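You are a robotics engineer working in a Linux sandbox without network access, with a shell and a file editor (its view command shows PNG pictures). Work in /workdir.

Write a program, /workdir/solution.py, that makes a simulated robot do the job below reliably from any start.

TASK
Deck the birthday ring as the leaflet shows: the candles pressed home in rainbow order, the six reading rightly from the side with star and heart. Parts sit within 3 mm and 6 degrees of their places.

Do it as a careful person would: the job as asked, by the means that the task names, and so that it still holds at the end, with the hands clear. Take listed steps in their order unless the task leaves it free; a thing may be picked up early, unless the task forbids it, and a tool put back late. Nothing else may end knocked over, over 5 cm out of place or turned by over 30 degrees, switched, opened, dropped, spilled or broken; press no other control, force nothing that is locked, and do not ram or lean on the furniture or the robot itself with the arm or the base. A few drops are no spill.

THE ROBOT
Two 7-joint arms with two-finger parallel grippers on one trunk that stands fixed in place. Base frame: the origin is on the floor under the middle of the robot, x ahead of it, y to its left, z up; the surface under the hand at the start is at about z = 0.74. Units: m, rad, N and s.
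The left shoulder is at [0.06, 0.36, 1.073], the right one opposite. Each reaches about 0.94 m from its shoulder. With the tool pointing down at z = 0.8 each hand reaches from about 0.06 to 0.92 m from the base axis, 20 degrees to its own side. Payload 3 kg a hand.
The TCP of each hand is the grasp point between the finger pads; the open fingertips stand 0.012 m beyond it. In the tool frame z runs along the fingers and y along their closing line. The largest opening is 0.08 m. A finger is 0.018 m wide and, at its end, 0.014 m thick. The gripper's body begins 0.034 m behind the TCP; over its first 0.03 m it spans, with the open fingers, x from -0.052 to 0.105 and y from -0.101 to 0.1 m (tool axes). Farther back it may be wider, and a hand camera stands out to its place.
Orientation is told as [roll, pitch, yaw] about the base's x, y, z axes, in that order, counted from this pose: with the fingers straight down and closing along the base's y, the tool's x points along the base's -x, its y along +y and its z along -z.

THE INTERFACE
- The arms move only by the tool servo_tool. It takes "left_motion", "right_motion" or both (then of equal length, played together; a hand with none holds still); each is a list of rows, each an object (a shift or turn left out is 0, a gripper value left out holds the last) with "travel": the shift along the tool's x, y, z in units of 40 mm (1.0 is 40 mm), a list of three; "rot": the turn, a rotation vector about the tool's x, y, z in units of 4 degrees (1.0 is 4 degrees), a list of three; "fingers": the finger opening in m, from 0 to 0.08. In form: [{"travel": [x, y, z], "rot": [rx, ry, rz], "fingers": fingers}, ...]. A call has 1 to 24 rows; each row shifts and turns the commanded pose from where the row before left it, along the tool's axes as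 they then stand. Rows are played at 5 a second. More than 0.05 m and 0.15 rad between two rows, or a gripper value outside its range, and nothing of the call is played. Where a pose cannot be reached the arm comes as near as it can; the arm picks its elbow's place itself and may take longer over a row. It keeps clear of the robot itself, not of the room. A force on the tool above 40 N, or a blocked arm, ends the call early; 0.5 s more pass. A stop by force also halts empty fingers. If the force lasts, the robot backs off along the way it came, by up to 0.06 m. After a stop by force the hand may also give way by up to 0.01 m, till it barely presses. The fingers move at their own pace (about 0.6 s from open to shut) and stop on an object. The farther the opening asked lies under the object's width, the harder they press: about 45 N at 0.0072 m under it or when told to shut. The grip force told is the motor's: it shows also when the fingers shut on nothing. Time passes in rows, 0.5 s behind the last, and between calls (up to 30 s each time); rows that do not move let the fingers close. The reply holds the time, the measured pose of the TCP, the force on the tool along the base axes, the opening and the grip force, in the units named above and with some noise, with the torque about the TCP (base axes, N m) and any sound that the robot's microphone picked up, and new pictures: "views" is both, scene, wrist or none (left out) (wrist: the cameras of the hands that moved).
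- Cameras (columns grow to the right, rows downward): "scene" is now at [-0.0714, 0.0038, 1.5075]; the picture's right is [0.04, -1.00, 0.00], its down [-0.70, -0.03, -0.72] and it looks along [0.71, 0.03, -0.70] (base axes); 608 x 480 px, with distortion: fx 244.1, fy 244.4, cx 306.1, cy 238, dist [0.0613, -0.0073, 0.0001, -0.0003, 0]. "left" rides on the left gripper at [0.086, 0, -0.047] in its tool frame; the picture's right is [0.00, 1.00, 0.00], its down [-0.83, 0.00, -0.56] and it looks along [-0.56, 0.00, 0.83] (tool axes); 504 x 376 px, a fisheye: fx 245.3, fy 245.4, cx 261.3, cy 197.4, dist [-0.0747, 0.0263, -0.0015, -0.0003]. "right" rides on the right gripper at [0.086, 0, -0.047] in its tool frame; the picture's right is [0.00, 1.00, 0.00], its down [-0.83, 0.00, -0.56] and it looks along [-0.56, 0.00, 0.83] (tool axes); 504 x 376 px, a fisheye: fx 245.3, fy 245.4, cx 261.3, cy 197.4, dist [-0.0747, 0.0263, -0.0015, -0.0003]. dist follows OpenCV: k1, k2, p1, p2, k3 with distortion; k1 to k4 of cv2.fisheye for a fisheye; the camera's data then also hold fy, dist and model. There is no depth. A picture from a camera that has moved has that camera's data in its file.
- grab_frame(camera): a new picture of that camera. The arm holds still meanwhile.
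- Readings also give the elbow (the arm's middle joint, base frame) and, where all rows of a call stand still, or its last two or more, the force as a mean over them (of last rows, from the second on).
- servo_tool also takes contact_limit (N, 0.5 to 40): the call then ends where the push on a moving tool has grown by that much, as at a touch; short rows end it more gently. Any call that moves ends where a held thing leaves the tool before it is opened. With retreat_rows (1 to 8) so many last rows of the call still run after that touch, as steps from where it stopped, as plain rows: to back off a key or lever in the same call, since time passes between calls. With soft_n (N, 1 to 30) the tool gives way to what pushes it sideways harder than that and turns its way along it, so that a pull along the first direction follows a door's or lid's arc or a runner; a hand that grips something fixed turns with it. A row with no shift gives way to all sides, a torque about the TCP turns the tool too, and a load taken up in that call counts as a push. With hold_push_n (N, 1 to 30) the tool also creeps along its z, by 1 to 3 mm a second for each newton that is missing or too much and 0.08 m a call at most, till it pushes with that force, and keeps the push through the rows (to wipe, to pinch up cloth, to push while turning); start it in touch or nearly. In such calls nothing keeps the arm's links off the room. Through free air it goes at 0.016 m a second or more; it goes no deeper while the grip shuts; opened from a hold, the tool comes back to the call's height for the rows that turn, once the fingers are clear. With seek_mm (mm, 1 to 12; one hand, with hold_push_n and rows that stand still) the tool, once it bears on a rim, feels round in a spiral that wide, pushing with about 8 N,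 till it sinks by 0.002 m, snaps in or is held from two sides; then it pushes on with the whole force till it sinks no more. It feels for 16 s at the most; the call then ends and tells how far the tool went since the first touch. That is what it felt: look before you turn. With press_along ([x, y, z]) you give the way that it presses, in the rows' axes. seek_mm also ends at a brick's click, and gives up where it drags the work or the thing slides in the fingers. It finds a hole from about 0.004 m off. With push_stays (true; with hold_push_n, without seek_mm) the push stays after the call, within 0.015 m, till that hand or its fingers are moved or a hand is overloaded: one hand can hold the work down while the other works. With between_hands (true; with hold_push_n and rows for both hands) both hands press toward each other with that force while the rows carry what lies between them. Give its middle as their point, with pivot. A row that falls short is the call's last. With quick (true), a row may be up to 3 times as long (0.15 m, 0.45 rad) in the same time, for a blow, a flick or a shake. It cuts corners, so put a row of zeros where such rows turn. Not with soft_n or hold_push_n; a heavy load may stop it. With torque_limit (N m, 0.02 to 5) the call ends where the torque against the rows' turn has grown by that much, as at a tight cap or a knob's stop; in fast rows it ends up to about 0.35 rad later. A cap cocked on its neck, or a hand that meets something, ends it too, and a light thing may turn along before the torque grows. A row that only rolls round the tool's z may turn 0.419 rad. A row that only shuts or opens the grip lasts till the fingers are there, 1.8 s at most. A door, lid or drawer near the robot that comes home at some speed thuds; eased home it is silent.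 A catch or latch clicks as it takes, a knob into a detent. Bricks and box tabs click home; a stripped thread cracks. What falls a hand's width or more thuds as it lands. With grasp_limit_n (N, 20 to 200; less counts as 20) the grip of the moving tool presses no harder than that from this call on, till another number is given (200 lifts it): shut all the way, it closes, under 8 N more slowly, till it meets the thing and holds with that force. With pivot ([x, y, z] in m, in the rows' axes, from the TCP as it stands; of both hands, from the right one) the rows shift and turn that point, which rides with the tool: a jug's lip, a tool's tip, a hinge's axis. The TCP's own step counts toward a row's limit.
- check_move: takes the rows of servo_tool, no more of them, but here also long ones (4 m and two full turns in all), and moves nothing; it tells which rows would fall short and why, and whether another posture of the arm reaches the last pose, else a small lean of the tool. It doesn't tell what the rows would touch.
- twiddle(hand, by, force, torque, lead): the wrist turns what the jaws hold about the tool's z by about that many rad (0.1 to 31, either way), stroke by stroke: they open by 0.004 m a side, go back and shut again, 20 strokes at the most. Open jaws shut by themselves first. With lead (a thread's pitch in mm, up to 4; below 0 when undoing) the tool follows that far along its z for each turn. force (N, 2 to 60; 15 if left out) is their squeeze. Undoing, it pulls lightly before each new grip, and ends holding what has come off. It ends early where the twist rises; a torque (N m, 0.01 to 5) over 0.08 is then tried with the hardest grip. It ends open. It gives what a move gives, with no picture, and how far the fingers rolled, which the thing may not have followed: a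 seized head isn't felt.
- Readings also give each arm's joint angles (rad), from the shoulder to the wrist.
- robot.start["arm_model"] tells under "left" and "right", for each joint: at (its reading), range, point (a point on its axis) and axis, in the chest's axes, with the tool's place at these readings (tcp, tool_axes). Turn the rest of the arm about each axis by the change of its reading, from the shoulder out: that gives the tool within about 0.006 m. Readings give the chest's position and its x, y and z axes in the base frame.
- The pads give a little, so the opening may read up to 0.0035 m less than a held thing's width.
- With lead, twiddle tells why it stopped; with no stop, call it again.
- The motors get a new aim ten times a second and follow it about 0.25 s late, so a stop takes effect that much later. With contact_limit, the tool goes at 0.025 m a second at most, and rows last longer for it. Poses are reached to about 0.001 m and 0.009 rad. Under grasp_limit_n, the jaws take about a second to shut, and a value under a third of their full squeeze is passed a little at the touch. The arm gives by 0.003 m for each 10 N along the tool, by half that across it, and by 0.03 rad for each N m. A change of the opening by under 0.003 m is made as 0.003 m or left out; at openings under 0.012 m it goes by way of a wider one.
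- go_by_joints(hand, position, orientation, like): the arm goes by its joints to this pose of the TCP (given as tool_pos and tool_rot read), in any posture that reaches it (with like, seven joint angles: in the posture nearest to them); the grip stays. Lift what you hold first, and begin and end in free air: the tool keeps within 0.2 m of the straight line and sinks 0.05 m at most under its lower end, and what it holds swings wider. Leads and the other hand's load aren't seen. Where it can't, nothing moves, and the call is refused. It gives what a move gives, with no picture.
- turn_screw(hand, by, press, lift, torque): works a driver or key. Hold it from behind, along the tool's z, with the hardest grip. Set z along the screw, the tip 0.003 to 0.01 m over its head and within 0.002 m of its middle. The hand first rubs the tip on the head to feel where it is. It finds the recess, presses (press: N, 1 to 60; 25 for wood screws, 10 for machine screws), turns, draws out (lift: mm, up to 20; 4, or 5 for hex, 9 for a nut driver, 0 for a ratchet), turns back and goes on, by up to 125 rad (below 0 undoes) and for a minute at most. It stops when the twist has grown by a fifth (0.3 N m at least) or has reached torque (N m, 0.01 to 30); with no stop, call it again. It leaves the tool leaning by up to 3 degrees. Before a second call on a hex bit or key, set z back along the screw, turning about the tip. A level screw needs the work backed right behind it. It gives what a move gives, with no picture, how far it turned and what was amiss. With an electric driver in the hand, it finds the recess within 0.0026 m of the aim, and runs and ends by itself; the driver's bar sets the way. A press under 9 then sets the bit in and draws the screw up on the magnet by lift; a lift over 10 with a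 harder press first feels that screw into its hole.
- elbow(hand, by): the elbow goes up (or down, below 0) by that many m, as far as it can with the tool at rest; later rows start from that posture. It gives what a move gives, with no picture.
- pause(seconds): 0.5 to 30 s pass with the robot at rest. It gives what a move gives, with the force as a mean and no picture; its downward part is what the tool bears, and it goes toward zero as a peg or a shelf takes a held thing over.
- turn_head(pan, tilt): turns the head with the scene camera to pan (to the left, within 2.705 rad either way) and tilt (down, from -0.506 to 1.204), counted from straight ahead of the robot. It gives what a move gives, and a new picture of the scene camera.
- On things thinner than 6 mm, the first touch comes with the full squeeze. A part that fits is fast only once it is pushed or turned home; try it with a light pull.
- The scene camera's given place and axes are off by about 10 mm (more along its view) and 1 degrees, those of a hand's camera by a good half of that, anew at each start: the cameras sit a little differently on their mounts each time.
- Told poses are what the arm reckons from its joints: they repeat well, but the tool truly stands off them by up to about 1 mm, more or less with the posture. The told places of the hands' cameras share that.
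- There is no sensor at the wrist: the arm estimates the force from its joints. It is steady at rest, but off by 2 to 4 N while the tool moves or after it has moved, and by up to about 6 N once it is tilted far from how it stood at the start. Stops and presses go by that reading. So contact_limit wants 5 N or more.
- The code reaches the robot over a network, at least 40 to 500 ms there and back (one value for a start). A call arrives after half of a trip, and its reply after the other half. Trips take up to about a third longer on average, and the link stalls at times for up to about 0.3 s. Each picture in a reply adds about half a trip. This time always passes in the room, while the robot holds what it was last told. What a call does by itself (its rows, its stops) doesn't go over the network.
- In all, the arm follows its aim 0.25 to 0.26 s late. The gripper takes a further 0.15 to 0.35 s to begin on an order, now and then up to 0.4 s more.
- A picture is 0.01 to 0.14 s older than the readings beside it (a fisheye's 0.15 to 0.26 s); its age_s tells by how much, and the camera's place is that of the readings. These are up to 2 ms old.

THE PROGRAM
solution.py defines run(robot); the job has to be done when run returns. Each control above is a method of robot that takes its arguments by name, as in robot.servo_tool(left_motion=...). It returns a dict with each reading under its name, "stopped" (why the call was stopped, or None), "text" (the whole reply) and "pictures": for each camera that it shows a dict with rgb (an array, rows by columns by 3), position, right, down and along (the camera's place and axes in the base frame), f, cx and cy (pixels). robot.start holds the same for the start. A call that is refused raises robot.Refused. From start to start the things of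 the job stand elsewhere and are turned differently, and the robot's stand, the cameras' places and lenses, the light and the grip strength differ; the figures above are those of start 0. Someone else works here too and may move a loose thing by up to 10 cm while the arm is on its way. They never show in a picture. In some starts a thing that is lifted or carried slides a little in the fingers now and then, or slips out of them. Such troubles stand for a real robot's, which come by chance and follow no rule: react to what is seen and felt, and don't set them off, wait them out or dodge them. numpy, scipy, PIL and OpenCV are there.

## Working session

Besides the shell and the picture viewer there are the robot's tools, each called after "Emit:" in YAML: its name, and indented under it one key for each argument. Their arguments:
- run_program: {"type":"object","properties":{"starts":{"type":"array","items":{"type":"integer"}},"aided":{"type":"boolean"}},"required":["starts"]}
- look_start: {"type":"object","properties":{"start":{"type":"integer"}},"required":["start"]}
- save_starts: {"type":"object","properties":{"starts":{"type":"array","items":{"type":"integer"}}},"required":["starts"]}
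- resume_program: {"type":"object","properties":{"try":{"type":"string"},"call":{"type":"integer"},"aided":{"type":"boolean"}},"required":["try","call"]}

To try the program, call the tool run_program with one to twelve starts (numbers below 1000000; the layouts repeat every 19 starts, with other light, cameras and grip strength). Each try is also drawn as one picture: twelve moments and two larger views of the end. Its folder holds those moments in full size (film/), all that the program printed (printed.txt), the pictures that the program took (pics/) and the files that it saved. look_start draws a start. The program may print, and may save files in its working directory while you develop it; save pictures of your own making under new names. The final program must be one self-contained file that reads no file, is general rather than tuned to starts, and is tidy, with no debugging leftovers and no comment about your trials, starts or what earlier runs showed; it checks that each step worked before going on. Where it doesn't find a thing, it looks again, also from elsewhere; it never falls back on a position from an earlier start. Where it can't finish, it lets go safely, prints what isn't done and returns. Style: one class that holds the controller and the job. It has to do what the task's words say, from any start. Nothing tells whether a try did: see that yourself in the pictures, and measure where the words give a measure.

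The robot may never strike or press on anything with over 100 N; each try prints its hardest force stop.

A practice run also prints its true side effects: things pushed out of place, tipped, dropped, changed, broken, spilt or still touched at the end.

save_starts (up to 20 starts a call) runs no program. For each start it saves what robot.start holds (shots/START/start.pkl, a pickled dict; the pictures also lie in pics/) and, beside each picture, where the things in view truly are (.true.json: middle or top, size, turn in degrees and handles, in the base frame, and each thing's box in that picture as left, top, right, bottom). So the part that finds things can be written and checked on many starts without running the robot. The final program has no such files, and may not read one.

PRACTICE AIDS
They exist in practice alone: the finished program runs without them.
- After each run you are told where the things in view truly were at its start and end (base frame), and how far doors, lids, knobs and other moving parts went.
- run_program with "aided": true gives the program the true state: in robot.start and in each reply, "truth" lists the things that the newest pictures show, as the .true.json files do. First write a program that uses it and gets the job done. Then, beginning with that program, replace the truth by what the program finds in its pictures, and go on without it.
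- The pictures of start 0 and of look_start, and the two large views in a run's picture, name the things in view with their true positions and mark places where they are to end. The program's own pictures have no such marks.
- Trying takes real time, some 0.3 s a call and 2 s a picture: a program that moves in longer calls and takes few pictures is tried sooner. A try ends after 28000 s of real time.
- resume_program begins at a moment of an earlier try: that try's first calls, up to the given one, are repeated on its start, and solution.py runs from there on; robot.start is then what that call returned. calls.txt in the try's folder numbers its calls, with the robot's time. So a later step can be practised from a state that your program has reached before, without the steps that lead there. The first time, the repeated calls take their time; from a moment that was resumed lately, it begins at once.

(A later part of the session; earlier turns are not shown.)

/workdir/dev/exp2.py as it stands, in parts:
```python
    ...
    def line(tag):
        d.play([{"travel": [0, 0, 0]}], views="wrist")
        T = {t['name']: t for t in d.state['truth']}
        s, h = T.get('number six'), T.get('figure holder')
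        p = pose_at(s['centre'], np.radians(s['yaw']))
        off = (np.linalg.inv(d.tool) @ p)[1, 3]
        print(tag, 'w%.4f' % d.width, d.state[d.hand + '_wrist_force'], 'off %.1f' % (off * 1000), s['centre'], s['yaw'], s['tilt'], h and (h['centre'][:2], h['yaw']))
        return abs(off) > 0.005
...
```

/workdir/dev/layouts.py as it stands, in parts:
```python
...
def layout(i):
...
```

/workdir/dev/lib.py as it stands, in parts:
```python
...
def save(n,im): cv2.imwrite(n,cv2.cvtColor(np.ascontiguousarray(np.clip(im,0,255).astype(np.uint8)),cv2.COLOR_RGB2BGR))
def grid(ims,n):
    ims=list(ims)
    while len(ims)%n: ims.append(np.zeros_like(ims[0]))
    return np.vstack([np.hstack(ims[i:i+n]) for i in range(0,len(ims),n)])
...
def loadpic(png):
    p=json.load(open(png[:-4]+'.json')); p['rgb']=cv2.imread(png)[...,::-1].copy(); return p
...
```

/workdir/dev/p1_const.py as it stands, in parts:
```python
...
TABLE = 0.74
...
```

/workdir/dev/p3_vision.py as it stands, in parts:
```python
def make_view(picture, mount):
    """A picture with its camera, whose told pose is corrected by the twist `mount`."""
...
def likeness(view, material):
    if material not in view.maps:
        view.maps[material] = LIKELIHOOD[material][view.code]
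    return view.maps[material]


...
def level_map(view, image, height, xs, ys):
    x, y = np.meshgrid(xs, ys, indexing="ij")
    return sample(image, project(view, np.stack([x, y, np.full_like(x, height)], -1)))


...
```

```bash
cd /workdir && cat dev/debug.py && cat dev/summ.py && cat dev/show.py && cat dev/plantest.py && cat dev/lib.py && ls runs shots | head -80
```

```text
# ---- development harness (not part of the final program)
def _install():
    import pickle, time
    out = open('trace.txt', 'w'); log = []
    def fmt(x):
        if isinstance(x, np.ndarray) and x.shape == (4, 4):
            return '<%.1f %.1f %.1f y%.1f l%.1f>' % (*(x[:3, 3] * 1000), np.degrees(yaw_of(x)), np.degrees(min(lean_of(x), np.pi - lean_of(x))))
        if isinstance(x, np.ndarray): return str(np.round(x, 3).tolist()) if x.size < 8 else '[..]'
        if isinstance(x, SimpleNamespace):
            return 'view' if hasattr(x, 'rgb') else 'plan(%s %s %.1f)' % (getattr(x, 'hand', ''), getattr(x, 'place', ''), x.cost)
        if isinstance(x, (list, tuple)): return '[' + ','.join(fmt(i) for i in x[:9]) + ']'
        if isinstance(x, (float, np.floating)): return '%.4g' % x
        return '' if callable(x) else str(x)
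    depth = [0]; G = globals(); me = []
    def say(s): out.write(' ' * depth[0] + s + '\n'); out.flush()
    def wrap(name):
        f = getattr(RingDecker, name)
        def g(self, *a, **k):
            me[:] = [self]
            big = name in ('transfer', 'find', 'calibrate', 'inspect', 'lower', 'press_held', 'press_from_above', 'pick', 'approach', 'put_back', 'overview')
            if big: say('%s %s' % (name.upper(), ' '.join(fmt(i) for i in a))); depth[0] += 1
            try: r = f(self, *a, **k)
            finally:
                if big: depth[0] -= 1
            if name == 'play':
                h = self.hand; s = self.state
                if 'views' in k: log.append(dict(n=len(log), hand=h, reply=dict(s), mount=self.mounts.get(h), held=self.held, ring=self.ring, parts=dict(self.parts), leaflet=self.leaflet))
                extra = [l for l in s['text'].replace(';', '\n').split('\n') if 'heard' in l or 'reach' in l]
                say('~%d %s %s F%s w%.4f t%.0f %s %s %s' % (len(a[0]), h[0], fmt(self.tool), s[h + '_wrist_force'], self.width, s['clock'], 'pic%d' % (len(log) - 1) if 'views' in k else k or '', s['stopped'] or '', extra or ''))
            elif name == 'track_held': say('held %s moved %s' % (fmt(self.held), fmt(r)))
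            elif name == 'locate': say('locate %s %s %s %s' % (a[0], len(a) - 2, r, fmt(self.parts.get(a[0]))))
            elif name == 'overview': say('ring %s' % fmt(r[1]))
            elif name == 'calibrate': say('mount %s ring %s leaflet %s' % (fmt(self.mounts[self.hand] * 1000), fmt(self.ring), fmt(self.leaflet)))
            else: say('%s %s -> %s' % (name, a[0] if a and isinstance(a[0], str) else '', fmt(r)))
            if name in ('approach', 'lower', 'transfer') and not r: print('!', name, a[0] if name != 'lower' else '', 't%.0f' % self.state['clock'])
            return r
        setattr(RingDecker, name, g)
    for n in 'play transfer find calibrate inspect lower press_held press_from_above pick approach put_back overview track_held locate shows_seated aim plan'.split(): wrap(n)
    def wrapf(name, show):
        f = G[name]
        def g(*a, **k):
            r = f(*a, **k); s = show(a, r)
            if s: say(s)
            return r
        G[name] = g
    wrapf('refine', lambda a, r: '  fit %s %s met %.2f' % (a[1], fmt(r[0]), r[1]))
    wrapf('stands_upright', lambda a, r: 'upright %s %s' % (a[1], r))
    wrapf('fit_mount', lambda a, r: '  mount errors %s' % fmt(r[2]))
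    def run(robot):
        t = time.process_time()
        try: RingDecker(robot).run()
        finally: pickle.dump(log, open('log.pkl', 'wb')); print('cpu %.0f s' % (time.process_time() - t))
    G['run'] = run
_install()
"""One line per try: pushes needed per insertion, snaps, failures, plans."""
import sys,re,glob
for pat in sys.argv[1:]:
  for d in sorted(glob.glob('/workdir/runs/'+pat),key=lambda s:(s.split('/')[-1][:3],int(s.split('start')[-1]))):
    try: T=open(d+'/trace.txt').read().split('\n')
    except Exception: continue
    o=[];n=0;ins=False;top=0;ex=''
    for l in T:
        s=l.strip()
        if s.startswith('TRANSFER'): cur=s.split()[1][:3]+':'+s.split('(')[1][0]; n=0; ex=''; pl=s.split()[3]; ex+='' if pl==s.split()[1] else '>'+pl
        if s.startswith(('INSERT','LOWER')): ins=True
        if s.startswith(('insert','lower')): ins=False
        if ins and 'contact_limit' in s: n+=1
        if s.startswith('PUT_BACK'): ex+='B'
        if 'snap' in s: ex+='*'
        if s.startswith('upright') and s.endswith('False'): ex+='L'
        if s.startswith('press_from_above'): o.append('TOP'+ex[-1:])
        if s.startswith('shows_seated') and s.endswith('False'): o.append('?'+s.split()[1])
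        if 'left the tool' in s: ex+='DROP'
        if 'passed its limit' in s: ex+='F40'
        if 'thud' in s: ex+='THUD'
        if 'fall short' in s or 'fell short' in s: ex+='SHORT'
        if s.startswith('held') and s.split()[-1]!='None' and float(s.split()[-1])>0.0025: ex+='(slid%.0f)'%(1000*float(s.split()[-1]))
        if s.startswith('transfer'): o.append(cur+str(n)+ex+('' if s.endswith('True') else '!'))
    print(d.split('/')[-1],' '.join(o))
"""show.py try n1 n2 ...: hand pictures with the believed poses, and the truth near the hand."""
exec(open('/workdir/dev/lib.py').read())
L=pickle.load(open(f'runs/{sys.argv[1]}/log.pkl','rb')); ims=[]
for n in map(int,sys.argv[2:]):
    e=L[n]; v=make_view(e['reply']['pictures'][e['hand']],np.zeros(6) if e['mount'] is None else e['mount'])
    ims.append(v.rgb)
    d=RingDecker(SimpleNamespace(start=e['reply'])); d.hand=e['hand']
    print(n,'t%.0f'%e['reply']['clock'],[(t['name'][-6:],t['centre'],t['yaw'],t['tilt']) for t in e['reply'].get('truth',[]) if np.linalg.norm(np.array(t['centre'])-d.tool[:3,3])<0.17 and (t['name'][-6:]!='candle' or t['tilt']>3)])
save('v/a.png',grid(ims,min(3,len(ims))))
exec(open('/workdir/dev/lib.py').read())
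W=pickle.load(open('dev/worlds.pkl','rb'))
for f in sorted(glob.glob('runs/01[0-9]_*/log.pkl')+glob.glob('runs/0[2-9][0-9]_*/log.pkl')) if 'u' in sys.argv else []:
    i=int(f.split('start')[1].split('/')[0])%19
    try: W[i]=(W[i][0],pickle.load(open(f,'rb'))[12]['leaflet'],W[i][2])
    except Exception: pass
for i in range(19):
    b=layout(i)
    if 'leaflet' in b:
        y=np.radians(b['leaflet']['yaw']+90); c=b['leaflet']['centre']; W[i]=(W[i][0],pose_at([c[0]-.0975*np.cos(y),c[1]-.0975*np.sin(y),0],y),W[i][2])
pickle.dump(W,open('dev/worlds.pkl','wb'))
for i,(ring,l,parts) in W.items():
    d=RingDecker(SimpleNamespace(start={})); d.ring,d.leaflet,d.parts=ring,l,dict(parts); o=f'{i}'; t0=time.time(); skip=set()
    d.stands=[stand_balls(n,p) for n,p in parts.items()]
    for names in STEPS:
        for _ in range(5):
            plans={n:d.plan(n) for n in names if not d.is_home(n) and n not in skip}
            if not plans: break
            n=max(plans,key=lambda p:round(min(plans[p].cost,99)/RELAY_COST)); p=plans[n]
            if p.cost==np.inf: o+=f' {n} NONE'; skip.add(n); continue
            tool=ring@p.seat@p.grip; d.seats[n]=p.seat; d.set_ring(ring)
            o+=f" {n[:3]}{'>'+p.place if p.place!=n else ''} {p.hand[0]}{-np.degrees(np.arcsin(tool[2,0])):.0f}"+(f"(c{p.cost:.1f} s{arm_state(p.hand,tool)[0]:.3f})" if p.cost>2.5 else '')
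    print(o.replace('-0',''),round(time.time()-t0,1))
import glob,pickle,sys,time,json
for f in sorted(glob.glob('/workdir/dev/p[1-5]_*.py')): exec(compile(open(f).read(),f,'exec'))
np.set_printoptions(suppress=True,precision=2,linewidth=200)
def save(n,im): cv2.imwrite(n,cv2.cvtColor(np.ascontiguousarray(np.clip(im,0,255).astype(np.uint8)),cv2.COLOR_RGB2BGR))
def grid(ims,n):
    ims=list(ims)
    while len(ims)%n: ims.append(np.zeros_like(ims[0]))
    return np.vstack([np.hstack(ims[i:i+n]) for i in range(0,len(ims),n)])
def things(truth):
    out={}; cs=[t for t in truth if t['name']=='birthday candle']
    if len(cs)==6: out.update(zip(CANDLES,cs))
    for t in truth:
        k={'birthday ring':'ring','number six':'six','wooden star':'star','wooden heart':'heart','candle block':'block','figure holder':'holder','leaflet':'leaflet'}.get(t['name'])
        if k: out[k]=t
    return out
def wrapd(a): return (a+180)%360-180
def draw(view,items,k=2):
    im=cv2.resize(view.rgb,None,fx=k,fy=k,interpolation=cv2.INTER_CUBIC).clip(0,255).astype(np.uint8)
    for name,shape,pose in items:
        P=ring_edges_in(view,pose)[0] if name=='ring' else part_edges(view,shape,pose)[0]
        if len(P):
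            for u in project(view,carry(pose,P)): cv2.circle(im,tuple(np.round((u+.5)*k-.5).astype(int).tolist()),0 if k<2 else 1,(255,255,255),-1)
    return im
def loadpic(png):
    p=json.load(open(png[:-4]+'.json')); p['rgb']=cv2.imread(png)[...,::-1].copy(); return p
def standing(name):
    n=1 if name in CANDLES else 24 if name=='six' else 12
    return [pose_at([0,0,FOOT],np.radians(15*i)) for i in range(n)]
def drawleaf(im,v,p,k):
    s=np.hypot(*LEAFLET[1:]); t=np.linspace(0,1,20); h=LEAFLET[0]
    P=leaflet_face(np.r_[(2*t-1)*h,(2*t-1)*h,t*0+h,t*0-h],np.r_[t*0,t*0+s,t*s,t*s])
    for u in project(v,carry(p,P)): cv2.circle(im,tuple(np.round((u+.5)*k-.5).astype(int).tolist()),1,(255,0,0),-1)
    return im
sys.path.insert(0,'/workdir/dev'); from layouts import layout
runs:
002_start2
003_start2
004_start2
005_start2
006_start10
006_start11
006_start12
006_start15
006_start17
006_start18
006_start21
006_start22
006_start3
006_start5
006_start6
006_start9
007_start5
008_start0
008_start1
008_start2
008_start3
008_start4
008_start5
008_start6
008_start7
008_start8
008_start9
009_start0
009_start7
010_start2
011_start2
012_start11
012_start5
013_start0
013_start1
013_start14
013_start4
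013_start7
013_start8
014_start2
015_start1
015_start14
016_start1
017_start1
018_start1
019_start1
020_start1
020_start10
020_start14
020_start3
020_start6
020_start9

shots:
0
1
10
11
12
13
14
15
16
17
18
2
3
4
5
6
7
8
9
```

View /workdir/start0/pics/000_scene.png

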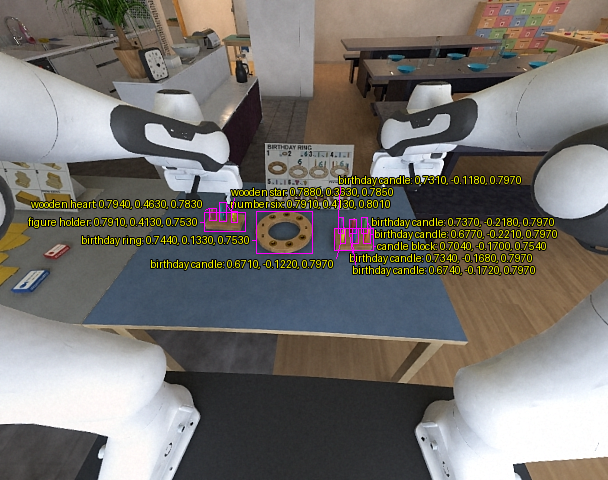

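```bash
cd /workdir && python3 dev/summ.py '008*' '009*' '01*' '020*' | cut -c1-230; grep -n "left the tool" runs/*/trace.txt | cut -c1-260
```

```text
010_start2 six:l1 gre:r1* yel:l2(slid3)* blu:r1* ora:l1(slid7)* pur:l4* red:l5(slid3)* hea:l1 sta:l1
012_start5 six:l1 gre:r1* yel:l1* blu:l1* ora:r1* pur:l1* red:r1* hea:l1 sta:l1
012_start11 six:l1 gre:r1* yel:l1* blu:l0(slid22)B! blu:l1* ora:r1* pur:l1* red:r1* hea:l1 sta:l1
013_start0 six:l1 gre:r1* yel:l1* ora:l1* blu:r1* red:l1* pur:r1* hea:l1 sta:l1
013_start1 six:l1 gre:r1>red gre:l1* yel:l1* blu:l1* ora:l1* pur:l1* red:r1* hea:l0! hea:l0(slid9)B! hea:l1 sta:l0! sta:l0! sta:l0! sta:l0! sta:l0! sta:l0! sta:l0! sta:l0! sta:l0! sta:l0! sta:l0! sta:l0! sta:l0!
013_start4 six:l1>heart six:r1 gre:r1* yel:r1* ora:r1* blu:r1* red:r0(slid23)B! red:r1* pur:r1* hea:l1 sta:l1
013_start7 six:l1 gre:r1* yel:r1* blu:r1* ora:r1* pur:r1* red:r1* hea:l1 sta:l1
013_start8 six:l1 gre:r1* yel:r1* ora:r0DROPB! ora:r1* blu:r1* red:r1* pur:r1* sta:l1 hea:l1
013_start14 six:l1(slid4)!
015_start1 ?six six:l10F40!
015_start14 six:l24BDROP! gre:r1* yel:r1* blu:r1* ora:r1* pur:r1* red:r1* sta:l1 hea:l2
020_start1 six:l1 gre:r1>red gre:l1* yel:l1* blu:l1* ora:r1* pur:l1* red:r1* hea:l1 sta:l1(slid20)B! sta:l1
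020_start3 six:r36BLLL! six:l2 gre:r1* yel:r1* blu:r1* ora:r1* pur:r1* red:r1* hea:l1 sta:l1(slid40)B! sta:l1
020_start6 six:r1 gre:r1* yel:r1* blu:r1* ora:r1* pur:r1* red:r1* hea:r1 sta:r1
020_start9 six:l1 gre:r1* yel:l1* blu:r1* ora:l1* pur:r1* red:l1* hea:l1 sta:l1
020_start10 six:l1 ?green gre:r1* yel:r1* blu:r1* ora:r1* pur:r1* red:r1* hea:l1 sta:l1
020_start14 six:l0DROPB!
runs/013_start8/trace.txt:240:  ~12 r <720.9 -179.3 875.5 y-134.8 l19.7> F[-0.8, -0.2, -2.4] w0.0000 t227  stopped in row 5 (right hand): the held thing left the tool; the commanded pose is now the measured one 
runs/015_start14/trace.txt:341:  ~25 l <619.0 -76.7 920.8 y161.4 l6.5> F[0.6, 0.1, 1.2] w0.0000 t282  stopped in row 3 (left hand): the held thing left the tool; the commanded pose is now the measured one 
runs/020_start14/trace.txt:94:  ~8 l <790.7 315.6 901.9 y32.9 l5.5> F[0.8, -0.7, 0.0] w0.0000 t91  stopped in row 4 (left hand): the held thing left the tool; the commanded pose is now the measured one 
```

```bash
cd /workdir && grep -n -v "  fit " runs/020_start14/trace.txt | sed -n '38,75p' | cut -c1-220; cat dev/layouts.py | head -30; python3 - <<'E'
exec(open('/workdir/dev/lib.py').read())
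for i in range(19):
    b=layout(i)
    print(i,{k:(np.round(b[k]['centre'][:2],2).tolist(),b[k].get('yaw')) for k in ('ring','holder','six','block','leaflet') if k in b})
E
```

```text
57:  ~1 l <616.8 -7.8 960.5 y-141.3 l0.5> F[0.3, 0.4, -0.2] w0.0801 t63 pic9  
62:    mount errors [0.1373,0.2112,0.0803,0.1104]
63: mount [-1.706, 2.238, -5.325, 2.192, 3.171, -3.913] ring <648.4 18.1 766.0 y158.7 l0.0> leaflet <839.0 -7.0 0.0 y1.1 l0.0>
64: ~9 l <756.7 319.7 961.8 y-141.6 l0.2> F[-0.6, -0.4, 0.4] w0.0801 t66   
65: ~1 l <756.5 319.7 961.7 y-141.5 l0.2> F[-0.5, -0.2, 0.1] w0.0801 t67 pic10  
66: ~12 l <756.1 372.5 959.6 y139.0 l0.1> F[-0.7, -0.1, -0.6] w0.0801 t71   
67: ~1 l <756.0 372.2 959.5 y139.2 l0.2> F[-0.7, 0.1, -0.2] w0.0801 t72 pic11  
71: locate six 1 True <797.7 318.5 750.1 y35.4 l0.2>
74: locate star 1 True <826.2 277.2 750.5 y35.2 l0.1>
77: locate heart 1 True <769.4 359.9 750.0 y34.6 l0.1>
78:find  -> None
79:plan six -> plan(left six 0.4)
80:TRANSFER six plan(left six 0.4)
81: PICK six plan(left six 0.4)
82:  ~20 l <792.2 313.0 877.1 y35.1 l5.2> F[0.7, 0.9, 0.0] w0.0321 t78   
83:  ~1 l <792.1 313.1 877.3 y35.2 l5.2> F[1.0, 0.8, 0.5] w0.0321 t79 pic12  
86:  locate six 1 True <796.3 318.6 750.3 y32.8 l0.3>
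87:  ~1 l <790.3 314.2 877.1 y32.9 l5.2> F[1.9, 0.2, 0.4] w0.0321 t81   
88:  ~10 l <790.6 314.1 827.8 y32.9 l5.4> F[0.8, 0.5, 0.6] w0.0321 t84 {'contact_limit': 8}  
89:  ~3 l <790.7 314.6 827.7 y32.9 l5.4> F[0.8, 0.6, 0.2] w0.0078 t86 {'grasp_limit_n': 20}  
90:  ~1 l <790.7 314.6 827.7 y32.9 l5.4> F[0.9, 0.7, 0.4] w0.0078 t87 pic13  
93:  ~4 l <790.7 314.8 848.6 y32.9 l5.5> F[0.3, 0.2, 0.1] w0.0081 t89   
94:  ~8 l <790.7 315.6 901.9 y32.9 l5.5> F[0.8, -0.7, 0.0] w0.0000 t91  stopped in row 4 (left hand): the held thing left the tool; the commanded pose is now the measured one 
95:  ~1 l <790.7 315.3 902.0 y32.9 l5.6> F[0.4, -0.8, 0.4] w0.0000 t92 pic14  
98:  held <0.7 -0.1 78.3 y0.0 l5.3> moved None
99:  PUT_BACK six plan(left six 0.4)
100:   ~3 l <790.8 315.3 902.1 y32.9 l5.6> F[0.4, -0.7, 0.6] w0.0321 t94   
101:   ~1 l <790.8 315.3 902.1 y32.9 l5.6> F[0.3, -0.9, 0.4] w0.0321 t96   
102:  put_back six -> None
103: pick six -> False
104:transfer six -> False
105:FIND [six] [[0.791, 0.315, 0.902],[0.797, 0.319, 0.75]]
106: ~30 l <758.2 291.4 960.1 y-143.1 l0.2> F[-0.2, 0.1, 0.1] w0.0801 t104   
107: ~1 l <758.3 291.2 960.1 y-143.3 l0.2> F[0.3, -0.3, 0.3] w0.0801 t104 pic15  
108: ~12 l <762.1 343.3 960.0 y136.4 l0.2> F[-0.8, 0.6, -0.2] w0.0801 t108   
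109: ~1 l <762.1 343.2 960.0 y136.4 l0.2> F[-0.9, 0.6, -0.3] w0.0801 t109 pic16  
113: locate star 1 True <825.7 277.6 750.6 y35.4 l0.1>
116: locate heart 1 True <769.3 360.4 750.1 y34.2 l0.0>
import json, numpy as np
COL=['red','orange','yellow','green','blue','purple']
ANG=dict(six=90,yellow=130,orange=170,red=210,star=250,heart=290,purple=330,blue=10,green=50)
def layout(i):
    best={}
    for c in ('scene','left','right'):
        t=json.load(open(f'/workdir/shots/{i}/pics/000_{c}.true.json'))['things']
        cs=[x for x in t if x['name']=='birthday candle']
        if len(cs)==6: best.update(zip(COL,cs))
        for x in t:
            k={'birthday ring':'ring','number six':'six','wooden star':'star','wooden heart':'heart','candle block':'block','figure holder':'holder','leaflet':'leaflet'}.get(x['name'])
            if k: best[k]=x
    return best
if __name__=='__main__':
  SH=dict(L=np.array([0.06,0.36]),R=np.array([0.06,-0.36]))
  for i in range(19):
    b=layout(i); r=b['ring']; out=[]
    for k,a in ANG.items():
        w=np.radians(a+r['yaw']); q=np.array(r['centre'][:2])+0.102*np.array([np.cos(w),np.sin(w)])
        p=np.array(b[k]['centre'][:2])
        d={h:(np.linalg.norm(p-s),np.linalg.norm(q-s)) for h,s in SH.items()}
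        h=min(d,key=lambda h:max(d[h]))
        if max(d[h])>0.785: out.append(f"{k} L{d['L'][0]:.3f}/{d['L'][1]:.3f} R{d['R'][0]:.3f}/{d['R'][1]:.3f}")
    print(i,r['centre'][:2],r['yaw'],b.get('leaflet',{}).get('centre'),'\n     '+'\n     '.join(out) if out else '')
0 {'ring': ([0.74, 0.13], -171.0), 'holder': ([0.79, 0.41], -93.0), 'six': ([0.79, 0.41], -3.0), 'block': ([0.7, -0.17], -86.0)}
1 {'ring': ([0.74, 0.13], -13.0), 'holder': ([0.74, 0.39], -111.0), 'six': ([0.74, 0.39], -21.0), 'block': ([0.7, -0.15], -124.0)}
2 {'ring': ([0.56, 0.1], -98.0), 'holder': ([0.64, 0.39], -116.0), 'six': ([0.64, 0.39], -26.0), 'block': ([0.58, -0.18], -72.0), 'leaflet': ([0.89, 0.12], -85.0)}
3 {'ring': ([0.55, -0.0], 92.0), 'holder': ([0.55, 0.25], -114.0), 'six': ([0.55, 0.25], -24.0), 'block': ([0.61, -0.32], -111.0), 'leaflet': ([0.86, -0.06], -87.0)}
4 {'ring': ([0.74, -0.05], -169.0), 'holder': ([0.8, 0.22], -107.0), 'six': ([0.8, 0.22], -17.0), 'block': ([0.75, -0.35], -110.0)}
5 {'ring': ([0.67, 0.07], 93.0), 'holder': ([0.67, 0.33], -72.0), 'six': ([0.67, 0.33], 18.0), 'block': ([0.61, -0.18], -107.0)}
6 {'ring': ([0.64, -0.12], 90.0), 'holder': ([0.56, 0.17], -88.0), 'six': ([0.56, 0.17], 2.0), 'block': ([0.55, -0.37], -62.0), 'leaflet': ([0.91, 0.02], -94.0)}
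7 {'ring': ([0.71, -0.04], -74.0), 'holder': ([0.82, 0.25], -80.0), 'six': ([0.82, 0.25], 10.0)}
8 {'ring': ([0.64, 0.12], -175.0), 'six': ([0.87, 0.4], 32.0), 'block': ([0.75, -0.13], -83.0)}
9 {'ring': ([0.6, 0.07], -87.0), 'holder': ([0.51, 0.33], -107.0), 'six': ([0.51, 0.33], -17.0), 'block': ([0.52, -0.19], -121.0)}
10 {'ring': ([0.64, -0.02], -21.0), 'holder': ([0.59, 0.25], -82.0), 'six': ([0.59, 0.25], 8.0), 'block': ([0.7, -0.3], -109.0)}
11 {'ring': ([0.64, 0.07], 89.0), 'holder': ([0.61, 0.38], -78.0), 'six': ([0.61, 0.38], 12.0), 'block': ([0.59, -0.21], -72.0)}
12 {'ring': ([0.58, -0.11], 169.0), 'holder': ([0.62, 0.15], -126.0), 'six': ([0.62, 0.15], -36.0), 'block': ([0.71, -0.35], -97.0)}
13 {'ring': ([0.65, 0.0], -97.0), 'holder': ([0.72, 0.33], -130.0), 'six': ([0.72, 0.33], -40.0), 'block': ([0.64, -0.26], -84.0), 'leaflet': ([0.96, 0.1], -86.0)}
14 {'ring': ([0.65, 0.02], 159.0), 'six': ([0.8, 0.32], 35.0), 'block': ([0.7, -0.26], -96.0)}
15 {'ring': ([0.64, 0.0], -162.0), 'holder': ([0.73, 0.34], -102.0), 'six': ([0.73, 0.34], -12.0), 'block': ([0.74, -0.27], -68.0), 'leaflet': ([0.95, 0.08], -96.0)}
16 {'ring': ([0.67, 0.08], -167.0), 'holder': ([0.6, 0.36], -118.0), 'six': ([0.6, 0.36], -28.0), 'block': ([0.76, -0.19], -119.0)}
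17 {'ring': ([0.6, -0.06], -106.0), 'holder': ([0.68, 0.22], -119.0), 'six': ([0.68, 0.22], -29.0), 'block': ([0.63, -0.38], -116.0), 'leaflet': ([0.9, -0.0], -93.0)}
18 {'ring': ([0.63, 0.06], 124.0), 'holder': ([0.69, 0.36], -67.0), 'six': ([0.69, 0.36], 23.0), 'leaflet': ([0.94, 0.13], -92.0)}
```

```bash
cd /workdir && cat > /tmp/cloth.py <<'E'
exec(open('/workdir/dev/lib.py').read())
ims=[]
fs=sorted(glob.glob('runs/020*/pics/*scene.png')+glob.glob('runs/013*/pics/*scene.png')+glob.glob('runs/012*/pics/*scene.png'))
seen=set()
for f in fs:
    d=f.split('/')[1]
    if d in seen or '000_' in f: continue
    seen.add(d)
    v=make_view(loadpic(f),np.zeros(6))
    xs=np.arange(1.2,0.15,-0.005); ys=np.arange(0.8,-0.8,-0.005)
    rgb=level_map(v,v.rgb,TABLE,xs,ys); c=level_map(v,likeness(v,'cloth'),TABLE,xs,ys)
    im=np.vstack([rgb,np.repeat(c[...,None],3,2)*255]).astype(np.uint8).copy()
    for x in (0.3,0.4,0.5): cv2.line(im,(0,int((1.2-x)/0.005)),(15,int((1.2-x)/0.005)),(255,0,0),1)
    cv2.putText(im,d[-7:],(5,15),0,0.5,(255,255,0),1); ims.append(im)
print(len(ims)); save('v/a.png',grid(ims[:12],6))
E
python3 /tmp/cloth.py
```

```text
14
```

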